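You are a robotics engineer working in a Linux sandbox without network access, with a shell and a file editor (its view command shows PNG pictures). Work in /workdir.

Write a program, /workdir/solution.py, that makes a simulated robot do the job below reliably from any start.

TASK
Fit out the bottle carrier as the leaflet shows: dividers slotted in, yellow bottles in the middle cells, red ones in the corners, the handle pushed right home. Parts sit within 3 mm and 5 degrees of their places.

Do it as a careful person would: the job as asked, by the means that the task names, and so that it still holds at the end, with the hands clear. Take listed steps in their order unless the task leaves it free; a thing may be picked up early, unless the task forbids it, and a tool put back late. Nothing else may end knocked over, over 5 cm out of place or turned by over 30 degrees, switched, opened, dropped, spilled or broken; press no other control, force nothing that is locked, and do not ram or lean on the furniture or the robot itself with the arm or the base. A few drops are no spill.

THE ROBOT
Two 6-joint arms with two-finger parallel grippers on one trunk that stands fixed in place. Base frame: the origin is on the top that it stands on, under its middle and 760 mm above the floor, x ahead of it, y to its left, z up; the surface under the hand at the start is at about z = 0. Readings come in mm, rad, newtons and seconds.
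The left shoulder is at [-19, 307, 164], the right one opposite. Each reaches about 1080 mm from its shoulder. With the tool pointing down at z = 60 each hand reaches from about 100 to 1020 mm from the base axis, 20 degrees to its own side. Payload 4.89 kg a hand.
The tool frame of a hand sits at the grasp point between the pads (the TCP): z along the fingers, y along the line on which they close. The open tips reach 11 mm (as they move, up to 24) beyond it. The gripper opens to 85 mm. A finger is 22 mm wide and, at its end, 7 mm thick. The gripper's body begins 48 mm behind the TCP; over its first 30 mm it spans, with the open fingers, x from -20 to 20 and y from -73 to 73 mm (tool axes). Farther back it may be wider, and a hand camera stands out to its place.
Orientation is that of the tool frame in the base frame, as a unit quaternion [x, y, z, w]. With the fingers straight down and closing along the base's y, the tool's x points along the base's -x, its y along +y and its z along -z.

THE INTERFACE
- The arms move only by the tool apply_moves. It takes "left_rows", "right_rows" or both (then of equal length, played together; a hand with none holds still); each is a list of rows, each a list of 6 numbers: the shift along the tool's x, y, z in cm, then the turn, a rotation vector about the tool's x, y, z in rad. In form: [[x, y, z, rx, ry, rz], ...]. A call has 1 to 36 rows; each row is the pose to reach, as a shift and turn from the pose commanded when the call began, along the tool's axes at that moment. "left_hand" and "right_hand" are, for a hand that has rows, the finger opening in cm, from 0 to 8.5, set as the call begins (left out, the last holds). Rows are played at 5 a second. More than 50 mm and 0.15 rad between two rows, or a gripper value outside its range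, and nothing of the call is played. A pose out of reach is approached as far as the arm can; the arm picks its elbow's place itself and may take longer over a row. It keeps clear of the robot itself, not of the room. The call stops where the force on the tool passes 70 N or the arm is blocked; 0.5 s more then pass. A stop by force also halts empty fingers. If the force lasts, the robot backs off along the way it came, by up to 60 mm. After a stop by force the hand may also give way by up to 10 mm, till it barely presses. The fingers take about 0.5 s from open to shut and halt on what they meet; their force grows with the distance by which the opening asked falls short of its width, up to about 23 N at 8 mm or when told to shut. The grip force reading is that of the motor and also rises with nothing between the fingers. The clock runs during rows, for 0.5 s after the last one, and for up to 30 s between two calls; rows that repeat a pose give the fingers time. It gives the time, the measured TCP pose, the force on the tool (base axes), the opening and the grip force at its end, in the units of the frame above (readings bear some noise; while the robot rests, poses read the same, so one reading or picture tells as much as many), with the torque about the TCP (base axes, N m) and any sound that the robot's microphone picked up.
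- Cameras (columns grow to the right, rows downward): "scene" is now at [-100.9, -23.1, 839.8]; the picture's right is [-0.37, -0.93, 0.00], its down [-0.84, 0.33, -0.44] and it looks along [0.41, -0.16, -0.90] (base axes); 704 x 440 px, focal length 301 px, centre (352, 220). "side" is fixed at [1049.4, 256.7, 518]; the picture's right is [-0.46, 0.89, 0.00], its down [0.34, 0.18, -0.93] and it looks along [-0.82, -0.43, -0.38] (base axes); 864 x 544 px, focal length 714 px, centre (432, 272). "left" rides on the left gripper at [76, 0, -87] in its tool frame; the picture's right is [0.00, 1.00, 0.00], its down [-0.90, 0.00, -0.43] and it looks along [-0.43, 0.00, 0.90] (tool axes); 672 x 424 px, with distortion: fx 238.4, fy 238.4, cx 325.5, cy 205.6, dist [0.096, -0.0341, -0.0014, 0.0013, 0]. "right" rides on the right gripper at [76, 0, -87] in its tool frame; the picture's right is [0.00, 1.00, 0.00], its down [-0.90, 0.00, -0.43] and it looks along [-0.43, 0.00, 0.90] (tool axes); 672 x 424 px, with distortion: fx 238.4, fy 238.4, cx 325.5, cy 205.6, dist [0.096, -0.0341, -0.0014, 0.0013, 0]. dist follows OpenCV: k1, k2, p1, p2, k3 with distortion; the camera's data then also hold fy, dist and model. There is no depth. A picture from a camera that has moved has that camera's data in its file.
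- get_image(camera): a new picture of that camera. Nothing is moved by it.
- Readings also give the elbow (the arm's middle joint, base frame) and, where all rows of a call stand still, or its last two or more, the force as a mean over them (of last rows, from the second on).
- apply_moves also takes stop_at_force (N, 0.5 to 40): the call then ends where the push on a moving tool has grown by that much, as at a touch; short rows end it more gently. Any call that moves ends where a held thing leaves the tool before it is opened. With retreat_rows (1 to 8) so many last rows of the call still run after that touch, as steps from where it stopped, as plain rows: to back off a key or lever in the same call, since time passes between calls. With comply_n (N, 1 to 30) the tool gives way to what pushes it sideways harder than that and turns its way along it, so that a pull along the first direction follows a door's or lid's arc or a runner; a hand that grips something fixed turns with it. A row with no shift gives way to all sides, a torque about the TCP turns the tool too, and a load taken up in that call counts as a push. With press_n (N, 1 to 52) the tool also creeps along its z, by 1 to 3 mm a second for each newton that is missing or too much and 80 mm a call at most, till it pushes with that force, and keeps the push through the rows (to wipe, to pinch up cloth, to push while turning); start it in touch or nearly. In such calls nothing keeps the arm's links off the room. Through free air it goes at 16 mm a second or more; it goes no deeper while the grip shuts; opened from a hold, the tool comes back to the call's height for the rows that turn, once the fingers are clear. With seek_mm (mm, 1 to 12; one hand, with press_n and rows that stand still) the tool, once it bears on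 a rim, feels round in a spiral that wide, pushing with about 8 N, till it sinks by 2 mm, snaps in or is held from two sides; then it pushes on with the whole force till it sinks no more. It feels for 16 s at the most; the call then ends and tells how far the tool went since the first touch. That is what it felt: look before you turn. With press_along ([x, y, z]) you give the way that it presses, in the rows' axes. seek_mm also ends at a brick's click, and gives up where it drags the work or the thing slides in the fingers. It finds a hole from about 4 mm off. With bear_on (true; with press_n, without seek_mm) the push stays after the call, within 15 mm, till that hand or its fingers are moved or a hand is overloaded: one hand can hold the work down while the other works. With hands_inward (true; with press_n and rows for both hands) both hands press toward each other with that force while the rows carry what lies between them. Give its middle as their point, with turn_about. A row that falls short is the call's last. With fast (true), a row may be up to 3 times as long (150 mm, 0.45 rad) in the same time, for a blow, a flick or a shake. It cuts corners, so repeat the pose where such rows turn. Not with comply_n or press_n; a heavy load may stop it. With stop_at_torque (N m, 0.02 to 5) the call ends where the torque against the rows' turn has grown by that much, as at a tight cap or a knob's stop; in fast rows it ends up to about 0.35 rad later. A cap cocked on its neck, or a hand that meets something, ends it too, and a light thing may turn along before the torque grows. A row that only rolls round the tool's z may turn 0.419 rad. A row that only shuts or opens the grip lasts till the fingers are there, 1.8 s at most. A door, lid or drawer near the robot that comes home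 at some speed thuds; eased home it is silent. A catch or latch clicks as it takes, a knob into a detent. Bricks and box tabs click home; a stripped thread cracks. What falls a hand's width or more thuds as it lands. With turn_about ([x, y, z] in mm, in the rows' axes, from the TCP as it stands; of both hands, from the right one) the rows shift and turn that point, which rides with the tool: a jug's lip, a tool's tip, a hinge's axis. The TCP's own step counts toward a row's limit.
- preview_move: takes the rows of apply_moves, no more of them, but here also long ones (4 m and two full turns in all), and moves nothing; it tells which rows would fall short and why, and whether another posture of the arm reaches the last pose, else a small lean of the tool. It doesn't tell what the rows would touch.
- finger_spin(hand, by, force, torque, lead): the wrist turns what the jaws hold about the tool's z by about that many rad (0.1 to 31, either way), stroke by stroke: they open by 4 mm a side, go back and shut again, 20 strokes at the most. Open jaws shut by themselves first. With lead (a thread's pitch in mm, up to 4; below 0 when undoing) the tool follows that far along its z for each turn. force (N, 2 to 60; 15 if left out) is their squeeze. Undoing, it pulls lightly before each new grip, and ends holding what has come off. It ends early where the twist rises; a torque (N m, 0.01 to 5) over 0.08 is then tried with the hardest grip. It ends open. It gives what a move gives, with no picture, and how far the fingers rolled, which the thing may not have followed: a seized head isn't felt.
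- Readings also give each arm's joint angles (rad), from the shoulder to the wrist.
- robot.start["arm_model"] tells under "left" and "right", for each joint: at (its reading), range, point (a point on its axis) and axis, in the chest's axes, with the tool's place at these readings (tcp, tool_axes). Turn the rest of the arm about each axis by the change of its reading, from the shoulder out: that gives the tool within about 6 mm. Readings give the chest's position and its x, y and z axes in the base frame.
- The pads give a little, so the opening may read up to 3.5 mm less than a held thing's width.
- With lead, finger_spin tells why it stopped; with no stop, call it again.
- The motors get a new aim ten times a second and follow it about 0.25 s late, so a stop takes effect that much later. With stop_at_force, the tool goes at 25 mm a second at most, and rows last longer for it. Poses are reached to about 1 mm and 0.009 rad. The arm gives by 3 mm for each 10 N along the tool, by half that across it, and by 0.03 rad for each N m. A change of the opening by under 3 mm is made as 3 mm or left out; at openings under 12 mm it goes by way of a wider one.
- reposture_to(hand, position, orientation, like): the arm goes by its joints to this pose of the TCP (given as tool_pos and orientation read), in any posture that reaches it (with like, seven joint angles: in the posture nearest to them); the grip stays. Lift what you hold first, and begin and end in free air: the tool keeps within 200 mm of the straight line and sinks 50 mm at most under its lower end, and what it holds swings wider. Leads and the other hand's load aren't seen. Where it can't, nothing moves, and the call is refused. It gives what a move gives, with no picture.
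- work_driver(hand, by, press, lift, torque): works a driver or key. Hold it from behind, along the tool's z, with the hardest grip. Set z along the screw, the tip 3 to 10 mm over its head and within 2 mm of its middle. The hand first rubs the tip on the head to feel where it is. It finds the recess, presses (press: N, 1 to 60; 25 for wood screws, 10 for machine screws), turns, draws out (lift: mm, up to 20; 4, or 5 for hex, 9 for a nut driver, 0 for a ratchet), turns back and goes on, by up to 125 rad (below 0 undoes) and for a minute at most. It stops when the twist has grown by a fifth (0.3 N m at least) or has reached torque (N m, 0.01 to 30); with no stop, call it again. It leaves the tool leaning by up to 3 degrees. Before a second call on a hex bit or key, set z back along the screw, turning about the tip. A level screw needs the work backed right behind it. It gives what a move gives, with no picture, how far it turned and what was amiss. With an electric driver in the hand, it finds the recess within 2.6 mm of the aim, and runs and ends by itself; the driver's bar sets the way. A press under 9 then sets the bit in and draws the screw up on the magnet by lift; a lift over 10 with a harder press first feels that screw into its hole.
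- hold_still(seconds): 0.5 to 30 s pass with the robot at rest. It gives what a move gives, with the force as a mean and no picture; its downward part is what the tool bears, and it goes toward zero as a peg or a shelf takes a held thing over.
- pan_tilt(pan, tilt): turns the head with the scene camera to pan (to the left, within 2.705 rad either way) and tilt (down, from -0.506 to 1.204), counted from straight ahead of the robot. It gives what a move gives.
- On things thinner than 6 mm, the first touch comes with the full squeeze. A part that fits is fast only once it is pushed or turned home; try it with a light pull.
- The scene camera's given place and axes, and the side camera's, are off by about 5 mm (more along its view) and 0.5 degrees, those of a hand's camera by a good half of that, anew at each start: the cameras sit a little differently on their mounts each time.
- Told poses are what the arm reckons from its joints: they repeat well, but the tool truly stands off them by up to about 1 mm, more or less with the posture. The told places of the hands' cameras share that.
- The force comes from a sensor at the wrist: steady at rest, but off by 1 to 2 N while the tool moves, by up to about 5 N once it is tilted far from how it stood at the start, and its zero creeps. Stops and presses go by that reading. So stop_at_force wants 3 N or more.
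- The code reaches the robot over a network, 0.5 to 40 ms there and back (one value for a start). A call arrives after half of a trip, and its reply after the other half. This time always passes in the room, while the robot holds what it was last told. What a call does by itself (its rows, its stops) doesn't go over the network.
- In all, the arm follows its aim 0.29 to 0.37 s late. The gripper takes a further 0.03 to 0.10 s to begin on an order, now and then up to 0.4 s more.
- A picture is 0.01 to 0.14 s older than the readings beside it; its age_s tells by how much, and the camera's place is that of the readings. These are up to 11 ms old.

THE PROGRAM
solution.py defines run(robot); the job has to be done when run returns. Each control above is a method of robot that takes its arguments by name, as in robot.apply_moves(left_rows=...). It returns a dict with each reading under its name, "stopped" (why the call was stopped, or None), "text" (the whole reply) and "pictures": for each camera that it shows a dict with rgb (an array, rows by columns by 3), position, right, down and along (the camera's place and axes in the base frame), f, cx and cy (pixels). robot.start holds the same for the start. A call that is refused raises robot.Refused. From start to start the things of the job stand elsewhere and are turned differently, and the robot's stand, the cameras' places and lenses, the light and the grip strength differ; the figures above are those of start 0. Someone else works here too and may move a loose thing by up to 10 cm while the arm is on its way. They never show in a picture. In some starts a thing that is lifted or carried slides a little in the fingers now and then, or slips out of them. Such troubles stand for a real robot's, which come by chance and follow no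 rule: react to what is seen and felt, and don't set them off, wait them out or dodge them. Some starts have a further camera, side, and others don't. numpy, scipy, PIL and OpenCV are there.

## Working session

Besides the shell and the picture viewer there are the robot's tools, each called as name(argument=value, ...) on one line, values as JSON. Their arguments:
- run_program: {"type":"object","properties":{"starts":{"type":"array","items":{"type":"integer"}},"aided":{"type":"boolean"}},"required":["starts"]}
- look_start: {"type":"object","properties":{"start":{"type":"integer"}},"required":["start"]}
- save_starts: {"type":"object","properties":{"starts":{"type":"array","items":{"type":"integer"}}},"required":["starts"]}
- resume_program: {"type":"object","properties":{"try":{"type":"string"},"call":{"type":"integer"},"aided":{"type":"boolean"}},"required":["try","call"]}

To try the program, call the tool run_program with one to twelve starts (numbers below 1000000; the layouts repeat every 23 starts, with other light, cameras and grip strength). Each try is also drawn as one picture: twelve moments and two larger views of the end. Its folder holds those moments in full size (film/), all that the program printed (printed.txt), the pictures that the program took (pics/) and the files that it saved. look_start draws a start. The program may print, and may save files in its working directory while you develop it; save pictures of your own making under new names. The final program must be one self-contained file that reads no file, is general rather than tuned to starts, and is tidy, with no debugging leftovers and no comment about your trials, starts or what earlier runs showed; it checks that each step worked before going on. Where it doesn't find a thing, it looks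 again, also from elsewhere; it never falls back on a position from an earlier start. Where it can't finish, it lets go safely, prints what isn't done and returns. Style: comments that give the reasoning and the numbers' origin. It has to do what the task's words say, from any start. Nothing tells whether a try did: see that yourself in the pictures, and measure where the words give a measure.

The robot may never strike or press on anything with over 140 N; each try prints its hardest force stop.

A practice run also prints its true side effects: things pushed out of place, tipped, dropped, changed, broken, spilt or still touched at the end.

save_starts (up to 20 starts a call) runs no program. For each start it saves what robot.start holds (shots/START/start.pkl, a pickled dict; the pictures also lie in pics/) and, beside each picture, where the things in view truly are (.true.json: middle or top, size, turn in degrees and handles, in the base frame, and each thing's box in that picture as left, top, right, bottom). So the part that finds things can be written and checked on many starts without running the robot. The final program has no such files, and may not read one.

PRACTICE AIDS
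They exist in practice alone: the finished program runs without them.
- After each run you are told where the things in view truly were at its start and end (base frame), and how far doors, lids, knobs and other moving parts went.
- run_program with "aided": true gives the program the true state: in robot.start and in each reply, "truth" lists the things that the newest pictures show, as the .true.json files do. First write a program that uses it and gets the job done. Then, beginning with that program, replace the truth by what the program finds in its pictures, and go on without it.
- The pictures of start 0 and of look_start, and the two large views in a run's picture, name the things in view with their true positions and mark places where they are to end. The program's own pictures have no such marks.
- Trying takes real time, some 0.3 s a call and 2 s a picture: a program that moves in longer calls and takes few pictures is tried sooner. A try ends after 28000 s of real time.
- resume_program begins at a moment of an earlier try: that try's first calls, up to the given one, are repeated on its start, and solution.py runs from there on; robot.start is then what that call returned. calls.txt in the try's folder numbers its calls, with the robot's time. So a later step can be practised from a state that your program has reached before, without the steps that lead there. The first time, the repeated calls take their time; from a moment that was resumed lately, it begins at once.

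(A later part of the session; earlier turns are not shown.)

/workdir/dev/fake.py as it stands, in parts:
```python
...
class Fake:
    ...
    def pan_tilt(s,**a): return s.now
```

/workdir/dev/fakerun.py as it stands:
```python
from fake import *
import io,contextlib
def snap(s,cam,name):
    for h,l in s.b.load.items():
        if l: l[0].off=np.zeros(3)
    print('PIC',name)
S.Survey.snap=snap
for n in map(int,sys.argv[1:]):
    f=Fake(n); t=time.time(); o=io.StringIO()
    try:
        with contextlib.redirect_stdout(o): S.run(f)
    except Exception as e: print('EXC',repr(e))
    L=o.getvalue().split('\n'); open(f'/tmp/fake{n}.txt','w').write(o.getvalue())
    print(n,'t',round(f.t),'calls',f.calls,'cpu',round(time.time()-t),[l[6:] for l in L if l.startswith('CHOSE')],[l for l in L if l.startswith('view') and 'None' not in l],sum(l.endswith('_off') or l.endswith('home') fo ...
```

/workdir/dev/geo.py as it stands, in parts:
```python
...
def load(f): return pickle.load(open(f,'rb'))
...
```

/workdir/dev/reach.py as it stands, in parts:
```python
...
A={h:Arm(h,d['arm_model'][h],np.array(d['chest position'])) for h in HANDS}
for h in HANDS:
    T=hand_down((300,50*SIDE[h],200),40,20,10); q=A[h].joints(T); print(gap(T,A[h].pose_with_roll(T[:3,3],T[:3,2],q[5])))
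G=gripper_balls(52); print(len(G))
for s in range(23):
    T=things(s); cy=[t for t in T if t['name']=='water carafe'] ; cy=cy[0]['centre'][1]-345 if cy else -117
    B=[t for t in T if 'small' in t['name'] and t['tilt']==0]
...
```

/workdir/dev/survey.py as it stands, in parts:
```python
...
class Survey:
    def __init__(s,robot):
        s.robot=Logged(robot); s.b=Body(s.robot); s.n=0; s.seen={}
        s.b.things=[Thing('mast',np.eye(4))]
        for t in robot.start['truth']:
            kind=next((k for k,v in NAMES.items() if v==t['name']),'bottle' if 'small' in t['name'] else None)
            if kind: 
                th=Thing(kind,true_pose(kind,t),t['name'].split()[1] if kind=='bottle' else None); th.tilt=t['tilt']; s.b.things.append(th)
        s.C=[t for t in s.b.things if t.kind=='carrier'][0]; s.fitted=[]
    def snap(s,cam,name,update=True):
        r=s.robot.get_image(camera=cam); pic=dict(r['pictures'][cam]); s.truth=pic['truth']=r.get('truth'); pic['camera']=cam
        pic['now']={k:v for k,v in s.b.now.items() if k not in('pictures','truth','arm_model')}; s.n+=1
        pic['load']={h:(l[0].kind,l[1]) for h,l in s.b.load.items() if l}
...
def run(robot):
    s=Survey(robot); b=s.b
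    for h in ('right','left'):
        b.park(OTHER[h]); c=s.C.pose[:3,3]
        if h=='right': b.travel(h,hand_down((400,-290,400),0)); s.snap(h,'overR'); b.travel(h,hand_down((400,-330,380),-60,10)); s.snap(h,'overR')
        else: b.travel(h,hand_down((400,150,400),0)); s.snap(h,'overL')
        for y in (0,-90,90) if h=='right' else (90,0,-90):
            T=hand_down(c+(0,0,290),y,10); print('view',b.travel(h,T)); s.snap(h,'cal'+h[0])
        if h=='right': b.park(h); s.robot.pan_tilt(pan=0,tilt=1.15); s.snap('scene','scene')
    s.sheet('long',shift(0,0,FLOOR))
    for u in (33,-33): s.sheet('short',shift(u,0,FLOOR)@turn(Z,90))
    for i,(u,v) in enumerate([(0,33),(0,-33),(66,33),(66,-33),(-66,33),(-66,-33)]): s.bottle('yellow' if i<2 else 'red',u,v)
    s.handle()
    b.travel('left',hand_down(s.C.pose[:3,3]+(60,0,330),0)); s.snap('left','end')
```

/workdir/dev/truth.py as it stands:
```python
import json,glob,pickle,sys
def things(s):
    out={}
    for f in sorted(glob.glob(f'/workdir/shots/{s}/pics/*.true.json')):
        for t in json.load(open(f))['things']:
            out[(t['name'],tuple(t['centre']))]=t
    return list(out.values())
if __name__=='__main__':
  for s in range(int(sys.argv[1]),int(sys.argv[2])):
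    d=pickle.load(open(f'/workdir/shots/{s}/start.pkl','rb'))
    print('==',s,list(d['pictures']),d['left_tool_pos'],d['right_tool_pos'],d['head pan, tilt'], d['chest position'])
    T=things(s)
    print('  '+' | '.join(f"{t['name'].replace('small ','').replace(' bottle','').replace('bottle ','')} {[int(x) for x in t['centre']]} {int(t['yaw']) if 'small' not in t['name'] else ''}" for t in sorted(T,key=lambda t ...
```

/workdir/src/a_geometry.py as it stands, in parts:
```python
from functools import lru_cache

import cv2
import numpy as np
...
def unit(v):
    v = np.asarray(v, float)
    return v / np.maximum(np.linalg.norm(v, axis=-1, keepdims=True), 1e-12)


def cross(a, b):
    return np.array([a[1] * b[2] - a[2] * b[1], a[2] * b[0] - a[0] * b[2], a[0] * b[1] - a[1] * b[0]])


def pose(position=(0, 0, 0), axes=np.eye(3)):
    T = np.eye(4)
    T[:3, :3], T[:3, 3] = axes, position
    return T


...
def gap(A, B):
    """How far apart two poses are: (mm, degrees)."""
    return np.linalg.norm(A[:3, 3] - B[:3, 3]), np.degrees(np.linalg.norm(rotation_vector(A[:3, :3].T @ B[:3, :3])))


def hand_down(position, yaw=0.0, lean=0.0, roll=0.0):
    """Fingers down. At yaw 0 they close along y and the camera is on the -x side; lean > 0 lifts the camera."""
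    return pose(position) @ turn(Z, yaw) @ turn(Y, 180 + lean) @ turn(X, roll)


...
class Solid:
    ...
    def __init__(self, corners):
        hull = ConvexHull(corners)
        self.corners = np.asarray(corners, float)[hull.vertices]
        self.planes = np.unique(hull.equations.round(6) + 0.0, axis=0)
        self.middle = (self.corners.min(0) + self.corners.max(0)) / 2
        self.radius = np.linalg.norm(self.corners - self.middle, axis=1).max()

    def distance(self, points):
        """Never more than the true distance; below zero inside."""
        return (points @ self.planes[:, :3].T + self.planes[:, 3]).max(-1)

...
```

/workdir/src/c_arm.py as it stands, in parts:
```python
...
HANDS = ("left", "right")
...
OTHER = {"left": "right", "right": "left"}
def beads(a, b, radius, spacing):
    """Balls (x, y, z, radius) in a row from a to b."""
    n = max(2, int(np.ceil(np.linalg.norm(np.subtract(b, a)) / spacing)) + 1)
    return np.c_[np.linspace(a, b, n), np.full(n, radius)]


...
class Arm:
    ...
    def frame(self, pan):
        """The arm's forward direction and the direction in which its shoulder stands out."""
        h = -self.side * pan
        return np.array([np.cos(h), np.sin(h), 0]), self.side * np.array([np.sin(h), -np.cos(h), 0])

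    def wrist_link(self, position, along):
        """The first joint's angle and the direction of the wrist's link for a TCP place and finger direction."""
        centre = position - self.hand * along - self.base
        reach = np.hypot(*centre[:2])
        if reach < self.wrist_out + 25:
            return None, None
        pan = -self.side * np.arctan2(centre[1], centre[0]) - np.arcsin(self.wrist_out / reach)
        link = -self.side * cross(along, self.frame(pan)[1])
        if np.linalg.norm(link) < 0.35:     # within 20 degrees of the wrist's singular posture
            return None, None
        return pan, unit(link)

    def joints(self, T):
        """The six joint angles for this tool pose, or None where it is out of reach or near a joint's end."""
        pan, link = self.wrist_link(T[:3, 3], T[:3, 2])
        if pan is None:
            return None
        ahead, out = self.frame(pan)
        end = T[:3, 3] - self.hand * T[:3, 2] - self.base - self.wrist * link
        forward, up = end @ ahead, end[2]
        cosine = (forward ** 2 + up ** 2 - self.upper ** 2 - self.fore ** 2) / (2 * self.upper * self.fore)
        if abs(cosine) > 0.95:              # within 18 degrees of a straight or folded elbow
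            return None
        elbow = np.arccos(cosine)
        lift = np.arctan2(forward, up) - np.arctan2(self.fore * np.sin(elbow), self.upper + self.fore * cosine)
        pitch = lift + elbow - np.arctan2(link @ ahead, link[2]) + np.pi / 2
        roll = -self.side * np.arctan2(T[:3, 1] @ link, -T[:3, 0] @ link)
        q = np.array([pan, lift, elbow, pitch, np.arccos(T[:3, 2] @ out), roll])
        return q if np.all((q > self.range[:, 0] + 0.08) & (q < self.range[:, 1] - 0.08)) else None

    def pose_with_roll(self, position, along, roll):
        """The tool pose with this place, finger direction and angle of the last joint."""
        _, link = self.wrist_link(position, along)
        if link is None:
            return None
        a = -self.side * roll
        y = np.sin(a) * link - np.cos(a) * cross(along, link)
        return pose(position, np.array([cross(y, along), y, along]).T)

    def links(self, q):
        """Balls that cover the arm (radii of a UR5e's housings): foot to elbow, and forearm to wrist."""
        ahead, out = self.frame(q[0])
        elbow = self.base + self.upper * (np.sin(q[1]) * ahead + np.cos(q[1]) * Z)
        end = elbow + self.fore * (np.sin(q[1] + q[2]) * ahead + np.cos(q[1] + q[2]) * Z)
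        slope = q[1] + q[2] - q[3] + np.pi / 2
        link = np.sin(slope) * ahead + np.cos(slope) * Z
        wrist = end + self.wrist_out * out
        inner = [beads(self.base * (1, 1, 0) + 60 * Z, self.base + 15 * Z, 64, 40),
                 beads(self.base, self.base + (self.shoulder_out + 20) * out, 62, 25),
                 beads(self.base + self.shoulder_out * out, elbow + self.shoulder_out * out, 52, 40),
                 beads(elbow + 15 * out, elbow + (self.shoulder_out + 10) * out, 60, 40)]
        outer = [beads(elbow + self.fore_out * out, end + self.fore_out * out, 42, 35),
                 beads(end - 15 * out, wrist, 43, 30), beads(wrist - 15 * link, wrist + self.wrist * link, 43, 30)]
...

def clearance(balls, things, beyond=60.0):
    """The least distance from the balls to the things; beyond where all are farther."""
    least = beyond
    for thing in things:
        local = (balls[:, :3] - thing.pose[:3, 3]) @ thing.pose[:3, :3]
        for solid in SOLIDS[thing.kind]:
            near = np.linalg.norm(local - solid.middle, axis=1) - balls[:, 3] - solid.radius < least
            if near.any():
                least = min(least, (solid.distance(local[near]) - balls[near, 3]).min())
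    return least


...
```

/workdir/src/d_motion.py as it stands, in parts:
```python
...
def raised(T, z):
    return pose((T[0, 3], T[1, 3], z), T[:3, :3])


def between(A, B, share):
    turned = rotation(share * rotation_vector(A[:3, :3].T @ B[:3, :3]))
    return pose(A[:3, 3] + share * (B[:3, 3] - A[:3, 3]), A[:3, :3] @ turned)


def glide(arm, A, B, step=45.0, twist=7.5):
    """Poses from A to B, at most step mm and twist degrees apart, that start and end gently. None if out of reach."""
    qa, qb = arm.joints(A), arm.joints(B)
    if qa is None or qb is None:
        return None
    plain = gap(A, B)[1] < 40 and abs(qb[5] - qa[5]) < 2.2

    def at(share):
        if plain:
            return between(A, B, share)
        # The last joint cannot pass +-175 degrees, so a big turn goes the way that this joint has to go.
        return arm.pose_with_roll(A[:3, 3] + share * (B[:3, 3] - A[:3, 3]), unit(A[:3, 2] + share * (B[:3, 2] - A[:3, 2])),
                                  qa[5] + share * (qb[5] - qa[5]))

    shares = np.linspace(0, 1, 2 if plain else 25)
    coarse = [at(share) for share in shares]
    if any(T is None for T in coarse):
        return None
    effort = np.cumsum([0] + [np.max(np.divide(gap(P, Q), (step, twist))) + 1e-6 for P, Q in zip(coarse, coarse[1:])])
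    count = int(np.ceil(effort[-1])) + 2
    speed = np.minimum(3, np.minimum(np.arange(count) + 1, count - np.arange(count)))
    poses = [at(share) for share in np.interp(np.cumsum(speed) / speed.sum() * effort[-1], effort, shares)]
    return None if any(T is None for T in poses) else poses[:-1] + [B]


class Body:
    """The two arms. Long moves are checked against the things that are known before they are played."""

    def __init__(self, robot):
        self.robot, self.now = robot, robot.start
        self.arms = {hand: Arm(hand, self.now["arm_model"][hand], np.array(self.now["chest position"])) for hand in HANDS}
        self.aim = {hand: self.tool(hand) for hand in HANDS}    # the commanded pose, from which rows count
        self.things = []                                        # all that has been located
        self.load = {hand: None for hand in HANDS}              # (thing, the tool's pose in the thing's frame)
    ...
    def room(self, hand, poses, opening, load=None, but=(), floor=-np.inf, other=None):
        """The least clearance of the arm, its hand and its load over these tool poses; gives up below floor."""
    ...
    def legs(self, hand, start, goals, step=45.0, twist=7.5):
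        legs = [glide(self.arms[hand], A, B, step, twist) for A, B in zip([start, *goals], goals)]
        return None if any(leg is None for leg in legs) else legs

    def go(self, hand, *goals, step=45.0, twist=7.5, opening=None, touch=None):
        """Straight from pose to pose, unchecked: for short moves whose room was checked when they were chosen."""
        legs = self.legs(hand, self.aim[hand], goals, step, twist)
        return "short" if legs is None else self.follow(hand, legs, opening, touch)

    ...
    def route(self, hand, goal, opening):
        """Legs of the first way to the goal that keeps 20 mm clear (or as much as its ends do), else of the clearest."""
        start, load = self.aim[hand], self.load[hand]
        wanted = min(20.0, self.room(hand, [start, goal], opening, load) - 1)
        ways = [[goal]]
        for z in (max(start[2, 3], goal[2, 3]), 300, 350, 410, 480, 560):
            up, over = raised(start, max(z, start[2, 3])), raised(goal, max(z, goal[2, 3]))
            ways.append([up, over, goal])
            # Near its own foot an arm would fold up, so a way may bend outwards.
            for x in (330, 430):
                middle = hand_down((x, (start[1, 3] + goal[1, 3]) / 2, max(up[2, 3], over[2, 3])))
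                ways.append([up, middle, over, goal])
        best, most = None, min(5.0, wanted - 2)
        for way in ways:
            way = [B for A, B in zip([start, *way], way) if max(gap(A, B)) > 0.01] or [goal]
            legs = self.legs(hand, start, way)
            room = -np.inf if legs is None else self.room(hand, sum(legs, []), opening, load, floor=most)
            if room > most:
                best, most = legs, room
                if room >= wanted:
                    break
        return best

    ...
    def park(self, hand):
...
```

```bash
cd /workdir; python - <<'E'
s=open('src/c_arm.py').read()
a=s.index("    def wrist_link(self"); b=s.index("def clearance(")
s=s[:a]+'''    def joints(self, T):
        """The six joint angles for this tool pose, or None where it is out of reach or near a joint's end."""
        along = T[:3, 2]
        centre = T[:3, 3] - self.hand * along - self.base
        reach = np.hypot(*centre[:2])
        if reach < self.wrist_out + 25:
            return None
        pan = -self.side * np.arctan2(centre[1], centre[0]) - np.arcsin(self.wrist_out / reach)
        ahead, out = self.frame(pan)
        if abs(along @ out) > 0.93:         # within 20 degrees of the wrist's singular posture
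            return None
        link = unit(-self.side * cross(along, out))
        forward, up = (centre - self.wrist * link) @ ahead, centre[2] - self.wrist * link[2]
        cosine = (forward ** 2 + up ** 2 - self.upper ** 2 - self.fore ** 2) / (2 * self.upper * self.fore)
        if abs(cosine) > 0.95:              # within 18 degrees of a straight or folded elbow
            return None
        elbow = np.arccos(cosine)
        lift = np.arctan2(forward, up) - np.arctan2(self.fore * np.sin(elbow), self.upper + self.fore * cosine)
        pitch = lift + elbow - np.arctan2(link @ ahead, link[2]) + np.pi / 2
        roll = -self.side * np.arctan2(T[:3, 1] @ link, -T[:3, 0] @ link)
        q = np.array([pan, lift, elbow, pitch, np.arccos(along @ out), roll])
        return q if np.all((q > self.range[:, 0] + 0.08) & (q < self.range[:, 1] - 0.08)) else None

    def skeleton(self, q):
        """The direction in which the shoulder stands out, the elbow, the forearm's end and the wrist link's direction."""
        ahead, out = self.frame(q[0])
        elbow = self.base + self.upper * (np.sin(q[1]) * ahead + np.cos(q[1]) * Z)
        end = elbow + self.fore * (np.sin(q[1] + q[2]) * ahead + np.cos(q[1] + q[2]) * Z)
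        slope = q[1] + q[2] - q[3] + np.pi / 2
        return out, elbow, end, np.sin(slope) * ahead + np.cos(slope) * Z

    def tool(self, q):
        out, _, end, link = self.skeleton(q)
        along = np.cos(q[4]) * out - self.side * np.sin(q[4]) * cross(out, link)
        y = -self.side * np.sin(q[5]) * link - np.cos(q[5]) * cross(along, link)
        return pose(end + self.wrist_out * out + self.wrist * link + self.hand * along, np.array([cross(y, along), y, along]).T)

    def links(self, q):
        """Balls that cover the arm (radii of a UR5e's housings): foot to elbow, and forearm to wrist."""
        out, elbow, end, link = self.skeleton(q)
        wrist = end + self.wrist_out * out
        inner = [beads(self.base * (1, 1, 0) + 60 * Z, self.base + 15 * Z, 64, 40),
                 beads(self.base, self.base + (self.shoulder_out + 20) * out, 62, 25),
                 beads(self.base + self.shoulder_out * out, elbow + self.shoulder_out * out, 52, 40),
                 beads(elbow + 15 * out, elbow + (self.shoulder_out + 10) * out, 60, 40)]
        outer = [beads(elbow + self.fore_out * out, end + self.fore_out * out, 42, 35),
                 beads(end - 15 * out, wrist, 43, 30), beads(wrist - 15 * link, wrist + self.wrist * link, 43, 30)]
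        return np.vstack(inner), np.vstack(outer)


'''+s[b:]
open('src/c_arm.py','w').write(s)
s=open('src/d_motion.py').read()
a=s.index("def glide("); b=s.index("class Body")
s=s[:a]+'''def glide(arm, A, B, step=45.0, twist=7.5):
    """Poses from A to B, at most step mm and twist degrees apart, that start and end gently. None if out of reach.

    A short way is straight. A long one is even in the joints, which keeps it within their ranges and bends it round
    the arm's own foot."""
    qa, qb = arm.joints(A), arm.joints(B)
    if qa is None or qb is None:
        return None
    straight = gap(A, B)[1] < 35 and np.linalg.norm((B - A)[:2, 3]) < 180 and abs(qb[5] - qa[5]) < 2

    def at(share):
        return between(A, B, share) if straight else arm.tool(qa + share * (qb - qa))

    shares = np.linspace(0, 1, 2 if straight else 25)
    coarse = [at(share) for share in shares]
    effort = np.cumsum([0] + [np.max(np.divide(gap(P, Q), (step, twist))) + 1e-6 for P, Q in zip(coarse, coarse[1:])])
    count = int(np.ceil(effort[-1])) + 2
    speed = np.minimum(3, np.minimum(np.arange(count) + 1, count - np.arange(count)))
    return [at(share) for share in np.interp(np.cumsum(speed) / speed.sum() * effort[-1], effort, shares)]


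'''+s[b:]
s=s.replace('''            # Near its own foot an arm would fold up, so a way may bend outwards.
            for x in (330, 430):
                middle = hand_down((x, (start[1, 3] + goal[1, 3]) / 2, max(up[2, 3], over[2, 3])))
                ways.append([up, middle, over, goal])
''','''            # Near its own foot an arm has little room, so a way may bend outwards.
            ways.append([up, hand_down((420, (start[1, 3] + goal[1, 3]) / 2, max(up[2, 3], over[2, 3]))), over, goal])
''')
open('src/d_motion.py','w').write(s)
E
cat src/a_geometry.py src/b_parts.py src/c_arm.py src/d_motion.py dev/survey.py > solution.py; cd dev; python fakerun.py `seq 0 22` | sed 's/bottle/b/g; s/  */ /g'
```

```text
0 t 277 calls 100 cpu 5 ['long [11.9 13. 12. ]', 'short [ 4.8 31.9 4.8]', 'short [ 4.8 40. 4.8]', 'b [12. 16.6 18.2]', 'b [12. 12.9 16.4]', 'b [12. 12.9 16.4]', 'b [12. 18.9 16.2]', 'b [12. 16.7 12. ]', 'b [12. 21.9 16.2]', 'b [12. 20.8 12. ]', 'b [12. 20.8 12. ]', 'handle [11.8 16.1 18. ]'] [] 8
1 t 332 calls 120 cpu 3 ['long [11.6 11.7 13.4]', 'short [ 4.8 32. 4.8]', 'short [ 4.8 40. 4.8]', 'b [12. 16.6 30.1]', 'b [12. 17.8 23.1]', 'b [12. 16.6 16.2]', 'b [12. 34. 12.]', 'b [12. 16.6 16.2]', 'b [12. 20.3 12. ]', 'handle [12. 22.5 13.9]'] [] 10
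2 t 278 calls 100 cpu 5 ['long [11.9 12.6 12. ]', 'short [ 4.8 32.1 4.8]', 'short [ 4.8 40. 4.8]', 'b [12. 16.6 18.2]', 'b [12. 13.3 16.4]', 'b [12. 13.3 16.4]', 'b [12. 16.6 16.2]', 'b [12. 16.7 12. ]', 'b [12. 21.9 16.2]', 'b [12. 22.9 12. ]', 'b [12. 22.9 12. ]', 'handle [11.8 16.1 17.9]'] [] 8
3 t 277 calls 100 cpu 5 ['long [11.8 11.9 12. ]', 'short [ 4.8 31.3 4.8]', 'short [ 4.8 40. 4.8]', 'b [12. 16.6 18.2]', 'b [12. 17.9 16.4]', 'b [12. 17.9 16.4]', 'b [12. 27. 16.2]', 'b [12. 16.6 12. ]', 'b [12. 21.7 16.2]', 'b [12. 22.8 12. ]', 'b [12. 22.8 12. ]', 'handle [11.8 16.1 17.8]'] [] 8
4 t 271 calls 99 cpu 4 ['long [11. 11. 13.4]', 'short [ 4.8 27.5 4.8]', 'short [ 4.8 40. 4.8]', 'b [12. 18.9 18.2]', 'b [12. 17.7 16.4]', 'b [12. 17.7 16.4]', 'b [12. 17.2 16.2]', 'b [12. 14.6 12. ]', 'b [12. 26.8 16.2]', 'b [12. 28.5 12. ]', 'b [12. 28.5 12. ]', 'handle [11.8 16.1 17.9]'] [] 8
5 t 279 calls 100 cpu 4 ['long [11.9 12.1 12. ]', 'short [ 4.8 31.9 4.8]', 'short [ 4.8 40. 4.8]', 'b [11.9 15.2 25.1]', 'b [ 9. 9.2 12. ]', 'b [ 9. 9.2 12. ]', 'b [12. 16.6 16.2]', 'b [12. 12.8 12. ]', 'b [12. 22.1 16.2]', 'b [12. 13.7 12. ]', 'b [12. 13.7 12. ]', 'handle [11.8 16.1 17.8]'] [] 8
6 t 247 calls 90 cpu 5 ['long [11.6 11.7 12. ]', 'short [ 4.8 30.3 4.8]', 'short [ 4.8 40. 4.8]', 'b [12. 17.1 30.1]', 'b [12. 21.1 16.4]', 'b [12. 21.1 16.4]', 'b [12. 21.9 16.2]', 'b [11.9 20.3 12. ]', 'b [12. 31.2 16.2]', 'b [12. 31.2 16.2]', 'b [12. 31.2 13.2]', 'b [12. 31.2 13.2]', 'handle [11.8 16.1 17.7]'] [] 7
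7 t 275 calls 100 cpu 5 ['long [11.9 13. 12. ]', 'short [ 4.8 30.5 4.8]', 'short [ 4.8 40. 4.8]', 'b [12. 16.9 30.1]', 'b [12. 17.5 16.4]', 'b [12. 17.5 16.4]', 'b [12. 35. 16.2]', 'b [12. 24. 12.]', 'b [11.9 21.5 16.2]', 'b [12. 30. 12.]', 'b [12. 30. 12.]', 'handle [11.8 16.1 17.9]'] [] 8
8 t 339 calls 121 cpu 4 ['long [10.8 10.9 12. ]', 'short [ 4.8 31.9 4.8]', 'short [ 4.8 38.8 4.8]', 'b [12. 16.6 30.1]', 'b [12. 17.7 23.1]', 'b [12. 21.6 16.2]', 'b [12. 40. 12.]', 'b [12. 20.9 16.2]', 'b [10.6 11.1 11.9]', 'handle [12. 21.5 19.8]'] [] 10
EXC IndexError('list index out of range')
9 t 0 calls 0 cpu 0 [] [] 0
EXC IndexError('list index out of range')
10 t 0 calls 0 cpu 0 [] [] 0
11 t 333 calls 120 cpu 4 ['long [11.9 12.3 12. ]', 'short [ 4.8 26.7 4.8]', 'short [ 4.8 26.7 4.8]', 'b [12. 17.7 30.1]', 'b [12. 18.3 23.1]', 'b [12. 16.6 16.2]', 'b [12. 40. 12.]', 'b [12. 17.7 16.2]', 'b [12. 18.9 12. ]', 'handle [12. 21.5 19.8]'] [] 10
12 t 330 calls 120 cpu 4 ['long [11.6 11.7 12. ]', 'short [ 4.8 27.5 4.8]', 'short [ 4.8 40. 4.8]', 'b [12. 16.6 18.2]', 'b [12. 17.1 23.1]', 'b [12. 17.1 16.2]', 'b [12. 40. 12.]', 'b [12. 17.1 16.2]', 'b [12. 21.1 12. ]', 'handle [12. 21.5 19.7]'] [] 10
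13 t 274 calls 100 cpu 5 ['long [11.8 11.9 12. ]', 'short [ 4.8 31.9 4.8]', 'short [ 4.8 40. 4.8]', 'b [12. 16.6 30.1]', 'b [12. 13.1 16.4]', 'b [12. 13.1 16.4]', 'b [12. 40. 16.2]', 'b [12. 22.1 12. ]', 'b [11.9 16.9 16.2]', 'b [12. 29. 12.]', 'b [12. 29. 12.]', 'handle [11.8 16.1 17.8]'] [] 8
EXC IndexError('list index out of range')
14 t 0 calls 0 cpu 0 [] [] 0
15 t 308 calls 111 cpu 3 ['long [11.9 12. 12. ]', 'short [ 4.8 28.9 4.8]', 'short [ 4.8 40. 4.8]', 'b [12. 16.6 18.2]', 'b [12. 16.6 23.1]', 'b [12. 36.5 16.2]', 'b [12. 31.7 12. ]', 'b [12. 38.2 16.2]', 'handle [12. 22.5 14.8]'] [] 9
16 t 335 calls 121 cpu 4 ['long [11.1 11.1 12. ]', 'short [ 4.8 22.4 4.8]', 'short [ 4.8 40. 4.8]', 'b [12. 16.6 18.2]', 'b [12. 17.1 23.1]', 'b [12. 17.1 16.2]', 'b [12. 37.6 12. ]', 'b [12. 17.4 16.2]', 'b [12. 19.2 12. ]', 'handle [12. 22.5 13.8]'] [] 10
17 t 275 calls 100 cpu 5 ['long [11.5 11.6 12. ]', 'short [ 4.8 32. 4.8]', 'short [ 4.8 40. 4.8]', 'b [12. 16.6 30.1]', 'b [12. 15.3 16.4]', 'b [12. 15.3 16.4]', 'b [12. 16.6 16.2]', 'b [12. 26.6 12. ]', 'b [11.9 21.8 16.2]', 'b [12. 27.8 12. ]', 'b [12. 27.8 12. ]', 'handle [11.8 16.1 17.8]'] [] 8
EXC IndexError('list index out of range')
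18 t 0 calls 0 cpu 0 [] [] 0
19 t 332 calls 120 cpu 4 ['long [11.9 12.7 12. ]', 'short [ 4.8 24.8 4.8]', 'short [ 4.8 40. 4.8]', 'b [12. 16.6 18.2]', 'b [12. 17.1 23.1]', 'b [12. 17.1 16.2]', 'b [12. 40. 12.]', 'b [12. 40. 16.2]', 'b [12. 17.6 12. ]', 'handle [12. 21.5 19.7]'] [] 10
20 t 274 calls 100 cpu 5 ['long [11.9 12.7 12. ]', 'short [ 4.8 25.4 4.8]', 'short [ 4.8 40. 4.8]', 'b [12. 16.6 30.1]', 'b [12. 15.5 16.4]', 'b [12. 15.5 16.4]', 'b [12. 16.6 16.2]', 'b [12. 27.2 12. ]', 'b [11.9 14.6 16.2]', 'b [12. 28.7 12. ]', 'b [12. 28.7 12. ]', 'handle [11.8 16.1 17.8]'] [] 8
21 t 275 calls 100 cpu 5 ['long [11.9 12.5 12. ]', 'short [ 4.8 32.1 4.8]', 'short [ 4.8 40. 4.8]', 'b [12. 18.2 30.1]', 'b [12. 17.4 16.4]', 'b [12. 17.4 16.4]', 'b [12. 40. 16.2]', 'b [11.7 11.8 12. ]', 'b [12. 24.6 16.2]', 'b [12. 17.8 12. ]', 'b [12. 17.8 12. ]', 'handle [11.8 16.1 17.7]'] [] 8
22 t 276 calls 100 cpu 5 ['long [11.5 11.6 12. ]', 'short [ 4.8 24.4 4.8]', 'short [ 4.8 40. 4.8]', 'b [12. 16.6 18.2]', 'b [12. 12.9 16.4]', 'b [12. 12.9 16.4]', 'b [12. 16.6 16.2]', 'b [12. 16.5 12. ]', 'b [12. 21.6 16.2]', 'b [12. 22.9 12. ]', 'b [12. 22.9 12. ]', 'handle [11.8 16.1 17.7]'] [] 8
```

```bash
cd /workdir/dev; cat > /tmp/dbg.py <<'E'
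from fake import *
import io,contextlib
def snap(s,cam,name):
    for h,l in s.b.load.items():
        if l: l[0].off=np.zeros(3)
S.Survey.snap=snap
old=S.Body.route
def route(s,h,goal,opening):
    r=old(s,h,goal,opening)
    if r is None:
        A=s.aim[h]; print('FAIL',A.round(2),goal.round(2),s.room(h,[A],opening),s.room(h,[goal],opening),file=sys.stderr)
        for z in (250,300,350,410,480): print(z,s.room(h,[S.raised(A,z)],opening),s.room(h,[S.raised(goal,z)],opening),file=sys.stderr)
        raise SystemExit
    return r
S.Body.route=route
with contextlib.redirect_stdout(io.StringIO()): S.run(Fake(0))
E
PYTHONPATH=. python /tmp/dbg.py
```

```text
Traceback (most recent call last):
  File "/tmp/dbg.py", line 1, in <module>
    from fake import *
  File "/workdir/dev/fake.py", line 5, in <module>
    import solution as S
  File "/workdir/solution.py", line 3, in <module>
    import cv2
ModuleNotFoundError: No module named 'cv2'
```

```bash
cd /workdir/dev; echo $PYTHONPATH; cp /tmp/dbg.py dbg.py; python dbg.py
```

```text
 [ 4.70e-01  8.70e-01  1.70e-01 -1.17e+02]
 [ 3.40e-01  0.00e+00 -9.40e-01  2.13e+02]
 [ 0.00e+00  0.00e+00  0.00e+00  1.00e+00]] [[-8.10e-01  5.00e-01 -3.00e-01  3.17e+02]
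 [ 4.70e-01  8.70e-01  1.70e-01 -4.75e+02]
 [ 3.40e-01  0.00e+00 -9.40e-01  2.47e+02]
 [ 0.00e+00  0.00e+00  0.00e+00  1.00e+00]] 20.777243808754207 12.934467862589031
250 40.0 12.934467862589031
300 40.0 12.934467862589031
350 40.0 12.934467862589031
410 40.0 12.934467862589031
480 40.0 12.934467862589031
```

```bash
cd /workdir/dev; python - <<'E'
s=open('dbg.py').read()
s=s.replace("        raise SystemExit","""        L=s.legs(h,A,[S.raised(A,350),S.raised(goal,350),goal])
        for T in sum(L,[]): print(T[:3,3].round(0),s.room(h,[T],opening), s.arms[h].joints(T),file=sys.stderr)
        raise SystemExit""")
open('dbg.py','w').write(s)
E
python dbg.py 2>&1 | tail -28
```

```text
 [ 0.00e+00  0.00e+00  0.00e+00  1.00e+00]] 20.777243808754207 12.934467862589031
250 40.0 12.934467862589031
300 40.0 12.934467862589031
350 40.0 12.934467862589031
410 40.0 12.934467862589031
480 40.0 12.934467862589031
[ 258. -117.  224.] 32.193910475420864 [ 0.4054191  -0.30210854  2.1215223   1.60488627  1.29327858  0.89894458]
[ 258. -117.  247.] 40.0 [ 0.4054191  -0.31545     2.0707068   1.54072931  1.29327858  0.89894458]
[ 258. -117.  282.] 40.0 [ 0.4054191  -0.32783751  1.99055563  1.44819063  1.29327858  0.89894458]
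[ 258. -117.  316.] 40.0 [ 0.4054191  -0.33194876  1.90571572  1.35923947  1.29327858  0.89894458]
[ 258. -117.  339.] 40.0 [ 0.4054191  -0.33048937  1.8464917   1.30147484  1.29327858  0.89894458]
[ 258. -117.  350.] 40.0 [ 0.4054191  -0.32857121  1.81605174  1.27295304  1.29327858  0.89894458]
[ 268. -128.  350.] 40.0 [ 0.36913729 -0.3310413   1.81648943  1.26659265  1.30434403  0.86398332]
[ 286. -150.  349.] 40.0 [ 0.2958201  -0.33603278  1.8173739   1.25373978  1.32670476  0.79333465]
[ 309. -186.  348.] 40.0 [ 0.18379892 -0.34365926  1.81872529  1.2341019   1.36086967  0.6853907 ]
[ 327. -225.  347.] 40.0 [ 0.06905349 -0.3514712   1.82010954  1.21398644  1.39586544  0.57482166]
[ 341. -266.  347.] 40.0 [-0.04847048 -0.35947231  1.82152731  1.1933839   1.43170863  0.4615752 ]
[ 348. -308.  346.] 21.900000000000006 [-0.1691406  -0.36768762  1.82298304  1.17222981  1.46851135  0.3452971 ]
[ 350. -351.  347.] 18.495738150716733 [-0.29302875 -0.376122    1.82447758  1.15051159  1.50629552  0.2259181 ]
[ 345. -394.  347.] 1.7156470515963917 [-0.42039239 -0.384793    1.82601406  1.1281841   1.54513967  0.10319011]
[ 334. -436.  348.] 0.5568828116607847 [-0.55150219 -0.39371905  1.82759572  1.10519989  1.58512635 -0.0231477 ]
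[ 323. -462.  349.] 8.505118570479056 [-0.64112852 -0.39982087  1.82867694  1.08948794  1.61246115 -0.10951191]
[ 317. -475.  350.] 12.934467862589088 [-0.6866393  -0.40291927  1.82922597  1.08150967  1.6263413  -0.15336623]
[ 317. -475.  339.] 12.934467862589031 [-0.6866393  -0.40656062  1.86074747  1.10938982  1.6263413  -0.15336623]
[ 317. -475.  316.] 12.934467862589031 [-0.6866393  -0.41156933  1.92221739  1.16585103  1.6263413  -0.15336623]
[ 317. -475.  281.] 12.934467862589031 [-0.6866393  -0.41302687  2.01067142  1.25284752  1.6263413  -0.15336623]
[ 317. -475.  258.] 12.934467862589031 [-0.6866393  -0.40959853  2.0672287   1.31283315  1.6263413  -0.15336623]
[ 317. -475.  247.] 12.934467862589031 [-0.6866393  -0.40645074  2.09479342  1.34354566  1.6263413  -0.15336623]
```

```bash
cd /workdir; python - <<'E'
s=open('src/a_geometry.py').read()
s=s.replace('''        self.middle = (self.corners''','''        # Planes that only touch its edges and corners make distances nearly exact there, too.
        normals = self.planes[:, :3]
        if len(normals) <= 10:
            sums = np.array([sum(some) for count in (2, 3) for some in combinations_with_replacement(normals, count)])
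            normals = np.unique(unit(sums[np.linalg.norm(sums, axis=1) > 0.1]).round(6) + 0.0, axis=0)
        self.bounds = np.c_[normals, -(normals @ self.corners.T).max(1)]
        self.middle = (self.corners''')
s=s.replace("return (points @ self.planes[:, :3].T + self.planes[:, 3]).max(-1)","return (points @ self.bounds[:, :3].T + self.bounds[:, 3]).max(-1)")
s=s.replace("from functools import lru_cache\n","from functools import lru_cache\nfrom itertools import combinations_with_replacement\n")
open('src/a_geometry.py','w').write(s)
s=open('dev/survey.py').read()
s=s.replace('''        for t in robot.start['truth']:
            kind''','''        s.fitted=[]
    def learn(s,truth):
        for t in truth:
            kind''').replace('''s.C=[t for t in s.b.things if t.kind=='carrier'][0]; s.fitted=[]''','''s.C=[t for t in s.b.things if t.kind=='carrier'][0]''')
s=s.replace('''    for h in ('right','left'):
        b.park(OTHER[h]); c=''','''    for h in HANDS:
        if b.arms[h].joints(b.tool(h)) is not None and abs(b.joints(h)[0])<2: b.go(h,raised(b.aim[h],max(420,b.aim[h][2,3])))
    b.park('right'); b.park('left'); s.robot.pan_tilt(pan=0,tilt=1.15); s.snap('scene','scene'); s.learn(s.truth)
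    for h in ('right','left'):
        b.park(OTHER[h]); c=''').replace('''        if h=='right': b.park(h); s.robot.pan_tilt(pan=0,tilt=1.15); s.snap('scene','scene')\n''','')
open('dev/survey.py','w').write(s)
s=open('dev/fakerun.py').read()
s=s.replace("    print('PIC',name)","    s.truth=s.robot.start['truth']; print('PIC',name)")
open('dev/fakerun.py','w').write(s)
E
cat src/a_geometry.py src/b_parts.py src/c_arm.py src/d_motion.py dev/survey.py > solution.py; cd dev; python fakerun.py 0 2 3 4 5 6 7 8 13 17 20 21 22 | sed 's/bottle/b/g; s/  */ /g'
```

```text
0 t 346 calls 123 cpu 4 ['long [12. 18.5 13.4]', 'short [ 8.5 40. 8.5]', 'short [ 8.5 40. 8.5]', 'b [12. 16.6 27.1]', 'b [12. 15.5 24.8]', 'b [12. 18.9 18.8]', 'b [12. 29.2 12. ]', 'b [12. 19.5 18.8]', 'b [12. 27.5 12. ]', 'handle [11.9 21.5 12.6]'] [] 10
2 t 354 calls 125 cpu 4 ['long [12. 18. 13.4]', 'short [ 8.5 40. 8.5]', 'short [ 8.5 40. 8.5]', 'b [12. 16.6 27.1]', 'b [12. 15.7 24.8]', 'b [12. 16.6 18.8]', 'b [12. 29.2 12. ]', 'b [12. 17.1 18.8]', 'b [12. 23.8 12. ]', 'handle [11.9 21.5 12.4]'] [] 10
3 t 353 calls 125 cpu 5 ['long [12. 17.7 13.4]', 'short [ 8.5 40. 8.5]', 'short [ 8.5 40. 8.5]', 'b [12. 16.6 27.1]', 'b [12. 17. 24.8]', 'b [12. 27. 18.8]', 'b [12. 29. 12.]', 'b [12. 17.1 18.8]', 'b [12. 23.6 12. ]', 'handle [11.9 21.5 12.3]'] [] 10
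4 t 339 calls 123 cpu 4 ['long [12. 17.4 13.4]', 'short [ 8.5 40. 8.5]', 'short [ 8.5 40. 8.5]', 'b [12. 18.9 27.1]', 'b [12. 16.5 24.8]', 'b [12. 17.2 18.8]', 'b [12. 16.2 12. ]', 'b [12. 24.9 18.8]', 'b [12. 28.5 12. ]', 'handle [11.9 21.5 12.4]'] [] 10
5 t 343 calls 123 cpu 4 ['long [12. 17.9 13.4]', 'short [ 8.5 40. 8.5]', 'short [ 8.5 40. 8.5]', 'b [11.9 15.2 19.3]', 'b [12. 16.4 16.4]', 'b [12. 16.6 18.8]', 'b [12. 12.8 12. ]', 'b [12. 23.2 18.8]', 'b [12. 22.5 12. ]', 'handle [11.9 21.5 12.3]'] [] 10
6 t 312 calls 113 cpu 4 ['long [12. 18. 13.4]', 'short [ 8.5 40. 8.5]', 'short [ 8.5 40. 8.5]', 'b [12. 17.1 40. ]', 'b [12. 16.6 24.8]', 'b [12. 22.6 18.8]', 'b [12. 16.1 12. ]', 'b [12. 31.2 18.8]', 'handle [11.9 21.5 12.3]'] [] 9
7 t 335 calls 121 cpu 4 ['long [12. 18.5 13.4]', 'short [ 8.5 40. 8.5]', 'short [ 8.5 40. 8.5]', 'b [12. 16.9 40. ]', 'b [12. 16.5 24.8]', 'b [12. 40. 18.8]', 'b [12. 23.2 12. ]', 'b [12. 16.3 18.8]', 'b [12. 30. 12.]', 'handle [11.9 21.5 12.5]'] [] 10
8 t 355 calls 124 cpu 4 ['long [12. 16.8 13.4]', 'short [ 8.5 38.8 8.5]', 'short [ 8.5 38.8 8.5]', 'b [12. 16.6 40. ]', 'b [12. 17.7 24.8]', 'b [12. 21.6 18.8]', 'b [12. 40. 12.]', 'b [12. 20.9 18.8]', 'b [10.6 11.1 11.9]', 'handle [12. 21.5 20.1]'] [] 10
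13 t 338 calls 123 cpu 4 ['long [12. 17.4 13.4]', 'short [ 8.5 40. 8.5]', 'short [ 8.5 40. 8.5]', 'b [12. 16.6 40. ]', 'b [12. 15.6 24.8]', 'b [12. 40. 18.8]', 'b [12. 24.7 12. ]', 'b [12. 14.9 18.8]', 'b [12. 29. 12.]', 'handle [11.9 21.5 12.3]'] [] 10
17 t 339 calls 123 cpu 4 ['long [12. 17.5 13.4]', 'short [ 8.5 40. 8.5]', 'short [ 8.5 40. 8.5]', 'b [12. 16.6 40. ]', 'b [12. 15.9 24.8]', 'b [12. 16.6 18.8]', 'b [12. 24.8 12. ]', 'b [12. 16.6 18.8]', 'b [12. 27.8 12. ]', 'handle [11.9 21.5 12.4]'] [] 10
20 t 340 calls 123 cpu 4 ['long [12. 18. 13.4]', 'short [ 8.5 35.8 8.5]', 'short [ 8.5 40. 8.5]', 'b [12. 16.6 40. ]', 'b [12. 15.8 24.8]', 'b [12. 16.6 18.8]', 'b [12. 25.4 12. ]', 'b [12. 19.6 18.8]', 'b [12. 28.7 12. ]', 'handle [11.9 21.5 12.3]'] [] 10
21 t 348 calls 124 cpu 4 ['long [12. 18.3 13.4]', 'short [ 8.5 40. 8.5]', 'short [ 8.5 40. 8.5]', 'b [12. 18.2 40. ]', 'b [12. 16.4 24.8]', 'b [12. 40. 18.8]', 'b [12. 15.5 12. ]', 'b [12. 23.1 18.8]', 'b [12. 17.8 12. ]', 'handle [11.9 21.5 12.2]'] [] 10
22 t 351 calls 125 cpu 4 ['long [12. 17.5 13.4]', 'short [ 8.5 34.4 8.5]', 'short [ 8.5 40. 8.5]', 'b [12. 16.6 27.1]', 'b [12. 15.4 24.8]', 'b [12. 16.6 18.8]', 'b [12. 29. 12.]', 'b [12. 17.1 18.8]', 'b [12. 23.7 12. ]', 'handle [11.9 21.5 12.1]'] [] 10
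```

```bash
df -h /workdir | tail -1
```

```text
/dev/vda        252G  2.0G   80G   3% /
```

run_program(starts=[0,2,7,8], aided=true)

```text
start 0: the program crashed; ended at 10 s after 6 calls; force stops 0; side effects: none; picture: runs/013_start0/film.png
truly, at the start (base frame, mm): long divider middle [392.0, 163.0, 52.0], turned -90.0 degrees; short divider middle [269.0, 174.0, 60.0], turned 0.0 degrees; short divider middle [269.0, 84.0, 60.0], turned 0.0 degrees; carrier handle middle [166.0, 163.0, 31.0], turned 180.0 degrees; small red bottle middle [317.0, -387.0, 97.0], turned -107.0 degrees; small yellow bottle middle [317.0, -475.0, 97.0], turned -90.0 degrees; small red bottle middle [317.0, -297.0, 97.0], turned -74.0 degrees; small red bottle middle [209.0, -504.0, 97.0], turned -30.0 degrees; small yellow bottle middle [223.0, -299.0, 97.0], turned -90.0 degrees; small red bottle middle [223.0, -387.0, 97.0], turned -73.0 degrees; bottle board middle [270.0, -387.0, 7.0], turned -90.0 degrees; bottle carrier leaflet middle [546.0, -437.0, 133.0], turned -89.0 degrees; glass middle [614.0, 113.0, 45.0], turned -180.0 degrees; bottle carrier middle [225.0, -117.0, 110.0], turned -90.0 degrees; water carafe middle [610.0, 228.0, 105.0], turned -180.0 degrees
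truly, at the end (base frame, mm): long divider middle [392.0, 163.0, 52.0], turned -90.0 degrees; short divider middle [269.0, 174.0, 60.0], turned 0.0 degrees; short divider middle [269.0, 84.0, 60.0], turned 0.0 degrees; carrier handle middle [166.0, 163.0, 31.0], turned 180.0 degrees; small red bottle middle [317.0, -387.0, 97.0], turned -107.0 degrees; small yellow bottle middle [317.0, -475.0, 97.0], turned -90.0 degrees; small red bottle middle [317.0, -297.0, 97.0], turned -74.0 degrees; small red bottle middle [209.0, -504.0, 97.0], turned -30.0 degrees; small yellow bottle middle [223.0, -299.0, 97.0], turned -90.0 degrees; small red bottle middle [223.0, -387.0, 97.0], turned -73.0 degrees
  l t1.4 n4 p[473.1, -35.3, 419.7] F[0.3, 0.2, -0.4] M[-0.03, 0.04, -0.01] w85.2
  r t2.8 n4 p[299.2, -368.9, 419.5] F[-0.5, -0.2, 0.0] M[0.04, -0.06, -0.02] w85.2
  r t5.8 n12 p[400.8, -285.4, 729.8] F[-1.6, -0.4, 1.9] M[0.03, 0.23, 0.01] w85.2
  l t9.2 n14 p[400.2, 286.3, 729.4] F[0.9, -1.0, 0.6] M[0.04, 0.13, 0.18] w85.2
PIC 001_scene
Traceback (most recent call last):
  File "solution.py", line 634, in run
    b.park('right'); b.park('left'); s.robot.pan_tilt(pan=0,tilt=1.15); s.snap('scene','scene'); s.learn(s.truth)
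                                                                                                 ~~~~~~~^^^^^^^^^
  File "solution.py", line 517, in learn
    s.C=[t for t in s.b.things if t.kind=='carrier'][0]
        ~~~~~~~~~~~~~~~~~~~~~~~~~~~~~~~~~~~~~~~~~~~~^^^
IndexError: list index out of range

start 2: the program crashed; ended at 11 s after 6 calls; force stops 0; side effects: none; picture: runs/013_start2/film.png
truly, at the start (base frame, mm): long divider middle [385.0, 176.0, 52.0], turned -86.0 degrees; short divider middle [262.0, 178.0, 60.0], turned 4.0 degrees; short divider middle [268.0, 88.0, 60.0], turned 4.0 degrees; carrier handle middle [159.0, 160.0, 31.0], turned -176.0 degrees; small red bottle middle [317.0, -387.0, 97.0], turned -107.0 degrees; small yellow bottle middle [341.0, -496.0, 97.0], turned -44.0 degrees; small red bottle middle [317.0, -300.0, 97.0], turned -74.0 degrees; small red bottle middle [223.0, -475.0, 97.0], turned -107.0 degrees; small yellow bottle middle [223.0, -299.0, 97.0], turned -90.0 degrees; small red bottle middle [223.0, -387.0, 97.0], turned -73.0 degrees; bottle carrier middle [225.0, -117.0, 110.0], turned -90.0 degrees; bottle board middle [270.0, -387.0, 7.0], turned -90.0 degrees; bottle carrier leaflet middle [550.0, -419.0, 133.0], turned -89.0 degrees; glass middle [583.0, 106.0, 45.0], turned -173.0 degrees; divider board middle [280.0, 169.0, 19.0], turned -86.0 degrees; water carafe middle [610.0, 228.0, 105.0], turned -180.0 degrees
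truly, at the end (base frame, mm): long divider middle [385.0, 176.0, 52.0], turned -86.0 degrees; short divider middle [262.0, 178.0, 60.0], turned 4.0 degrees; short divider middle [268.0, 88.0, 60.0], turned 4.0 degrees; carrier handle middle [159.0, 160.0, 31.0], turned -176.0 degrees; small red bottle middle [317.0, -387.0, 97.0], turned -107.0 degrees; small yellow bottle middle [341.0, -496.0, 97.0], turned -44.0 degrees; small red bottle middle [317.0, -300.0, 97.0], turned -74.0 degrees; small red bottle middle [223.0, -475.0, 97.0], turned -107.0 degrees; small yellow bottle middle [223.0, -299.0, 97.0], turned -90.0 degrees; small red bottle middle [223.0, -387.0, 97.0], turned -73.0 degrees
  l t1.9 n6 p[384.2, -54.1, 419.6] F[-0.1, 0.1, -0.3] M[-0.03, -0.02, 0.0] w85.1
  r t3.7 n6 p[299.4, -368.1, 420.0] F[0.7, 0.0, 0.0] M[-0.03, 0.1, -0.03] w85.1
  r t6.8 n12 p[399.5, -285.8, 730.2] F[-1.4, 3.6, -2.0] M[-0.26, -0.36, -0.48] w85.1
  l t10.2 n14 p[400.0, 285.8, 729.6] F[0.8, 1.3, -1.4] M[-0.09, -0.11, -0.21] w85.1
PIC 001_scene
Traceback (most recent call last):
  File "solution.py", line 634, in run
    b.park('right'); b.park('left'); s.robot.pan_tilt(pan=0,tilt=1.15); s.snap('scene','scene'); s.learn(s.truth)
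                                                                                                 ~~~~~~~^^^^^^^^^
  File "solution.py", line 517, in learn
    s.C=[t for t in s.b.things if t.kind=='carrier'][0]
        ~~~~~~~~~~~~~~~~~~~~~~~~~~~~~~~~~~~~~~~~~~~~^^^
IndexError: list index out of range

start 7: the program crashed; ended at 12 s after 5 calls; force stops 0; side effects: none; picture: runs/013_start7/film.png
truly, at the start (base frame, mm): long divider middle [391.0, 151.0, 52.0], turned -90.0 degrees; short divider middle [268.0, 162.0, 60.0], turned 0.0 degrees; short divider middle [267.0, 72.0, 60.0], turned 0.0 degrees; carrier handle middle [164.0, 151.0, 31.0], turned 180.0 degrees; small red bottle middle [319.0, -408.0, 97.0], turned -107.0 degrees; small yellow bottle middle [319.0, -496.0, 97.0], turned -90.0 degrees; small red bottle middle [309.0, -291.0, 97.0], turned 170.0 degrees; small red bottle middle [225.0, -497.0, 97.0], turned -107.0 degrees; small yellow bottle middle [224.0, -321.0, 97.0], turned -90.0 degrees; small red bottle middle [225.0, -409.0, 97.0], turned -73.0 degrees; bottle carrier middle [225.0, -117.0, 110.0], turned -90.0 degrees; glass middle [600.0, 77.0, 45.0], turned 179.0 degrees; divider board middle [286.0, 152.0, 19.0], turned -90.0 degrees; water carafe middle [610.0, 228.0, 105.0], turned 180.0 degrees
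truly, at the end (base frame, mm): long divider middle [391.0, 151.0, 52.0], turned -90.0 degrees; short divider middle [268.0, 162.0, 60.0], turned 0.0 degrees; short divider middle [267.0, 72.0, 60.0], turned 0.0 degrees; carrier handle middle [164.0, 151.0, 31.0], turned 180.0 degrees; small red bottle middle [319.0, -408.0, 97.0], turned -107.0 degrees; small yellow bottle middle [319.0, -496.0, 97.0], turned -90.0 degrees; small red bottle middle [309.0, -291.0, 97.0], turned 170.0 degrees; small red bottle middle [225.0, -497.0, 97.0], turned -107.0 degrees; small yellow bottle middle [224.0, -321.0, 97.0], turned -90.0 degrees; small red bottle middle [225.0, -409.0, 97.0], turned -73.0 degrees
  l t1.7 n5 p[386.4, -39.8, 419.9] F[-1.0, 0.7, -0.2] M[-0.09, -0.14, 0.0] w85.3
  l t10.5 n14 p[399.6, 285.6, 729.8] F[1.8, 1.9, 0.0] M[-0.14, 0.03, -0.26] w85.3
PIC 001_scene
Traceback (most recent call last):
  File "solution.py", line 634, in run
    b.park('right'); b.park('left'); s.robot.pan_tilt(pan=0,tilt=1.15); s.snap('scene','scene'); s.learn(s.truth)
                                                                                                 ~~~~~~~^^^^^^^^^
  File "solution.py", line 517, in learn
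    s.C=[t for t in s.b.things if t.kind=='carrier'][0]
        ~~~~~~~~~~~~~~~~~~~~~~~~~~~~~~~~~~~~~~~~~~~~^^^
IndexError: list index out of range

start 8: the program crashed; ended at 11 s after 6 calls; force stops 0; side effects: none; picture: runs/013_start8/film.png
truly, at the start (base frame, mm): long divider middle [390.0, 268.0, 52.0], turned -91.0 degrees; short divider middle [268.0, 279.0, 60.0], turned -1.0 degrees; short divider middle [266.0, 189.0, 60.0], turned -1.0 degrees; carrier handle middle [164.0, 270.0, 31.0], turned 179.0 degrees; small red bottle middle [309.0, -304.0, 97.0], turned -105.0 degrees; small yellow bottle middle [311.0, -392.0, 97.0], turned -89.0 degrees; small red bottle middle [286.0, -207.0, 97.0], turned -170.0 degrees; small red bottle middle [197.0, -394.0, 97.0], turned 160.0 degrees; small yellow bottle middle [213.0, -218.0, 97.0], turned -89.0 degrees; small red bottle middle [215.0, -306.0, 97.0], turned -72.0 degrees; bottle carrier leaflet middle [551.0, -375.0, 133.0], turned -92.0 degrees; glass middle [557.0, 220.0, 45.0], turned 163.0 degrees; water carafe middle [610.0, 328.0, 105.0], turned 180.0 degrees; bottle carrier middle [225.0, -17.0, 110.0], turned -90.0 degrees; bottle board middle [262.0, -305.0, 7.0], turned -89.0 degrees; divider board middle [285.0, 269.0, 19.0], turned -91.0 degrees
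truly, at the end (base frame, mm): long divider middle [390.0, 268.0, 52.0], turned -91.0 degrees; short divider middle [268.0, 279.0, 60.0], turned -1.0 degrees; short divider middle [266.0, 189.0, 60.0], turned -1.0 degrees; carrier handle middle [164.0, 270.0, 31.0], turned 179.0 degrees; small red bottle middle [309.0, -304.0, 97.0], turned -105.0 degrees; small yellow bottle middle [311.0, -392.0, 97.0], turned -89.0 degrees; small red bottle middle [286.0, -207.0, 97.0], turned -170.0 degrees; small red bottle middle [197.0, -394.0, 97.0], turned 160.0 degrees; small yellow bottle middle [213.0, -218.0, 97.0], turned -89.0 degrees; small red bottle middle [215.0, -306.0, 97.0], turned -72.0 degrees
  l t1.7 n5 p[466.0, 87.7, 420.0] F[-0.2, 0.1, -0.3] M[-0.01, -0.02, -0.02] w85.2
  r t3.5 n6 p[556.4, -297.1, 419.5] F[0.2, 0.5, -0.6] M[-0.11, 0.02, -0.01] w85.2
  r t6.6 n12 p[400.1, -285.7, 730.0] F[2.2, -1.3, 0.0] M[0.23, 0.12, 0.01] w85.2
  l t9.6 n12 p[400.0, 285.8, 729.9] F[3.1, -0.5, -2.8] M[0.03, -0.11, 0.0] w85.2
PIC 001_scene
Traceback (most recent call last):
  File "solution.py", line 634, in run
    b.park('right'); b.park('left'); s.robot.pan_tilt(pan=0,tilt=1.15); s.snap('scene','scene'); s.learn(s.truth)
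                                                                                                 ~~~~~~~^^^^^^^^^
  File "solution.py", line 517, in learn
    s.C=[t for t in s.b.things if t.kind=='carrier'][0]
        ~~~~~~~~~~~~~~~~~~~~~~~~~~~~~~~~~~~~~~~~~~~~^^^
IndexError: list index out of range
```

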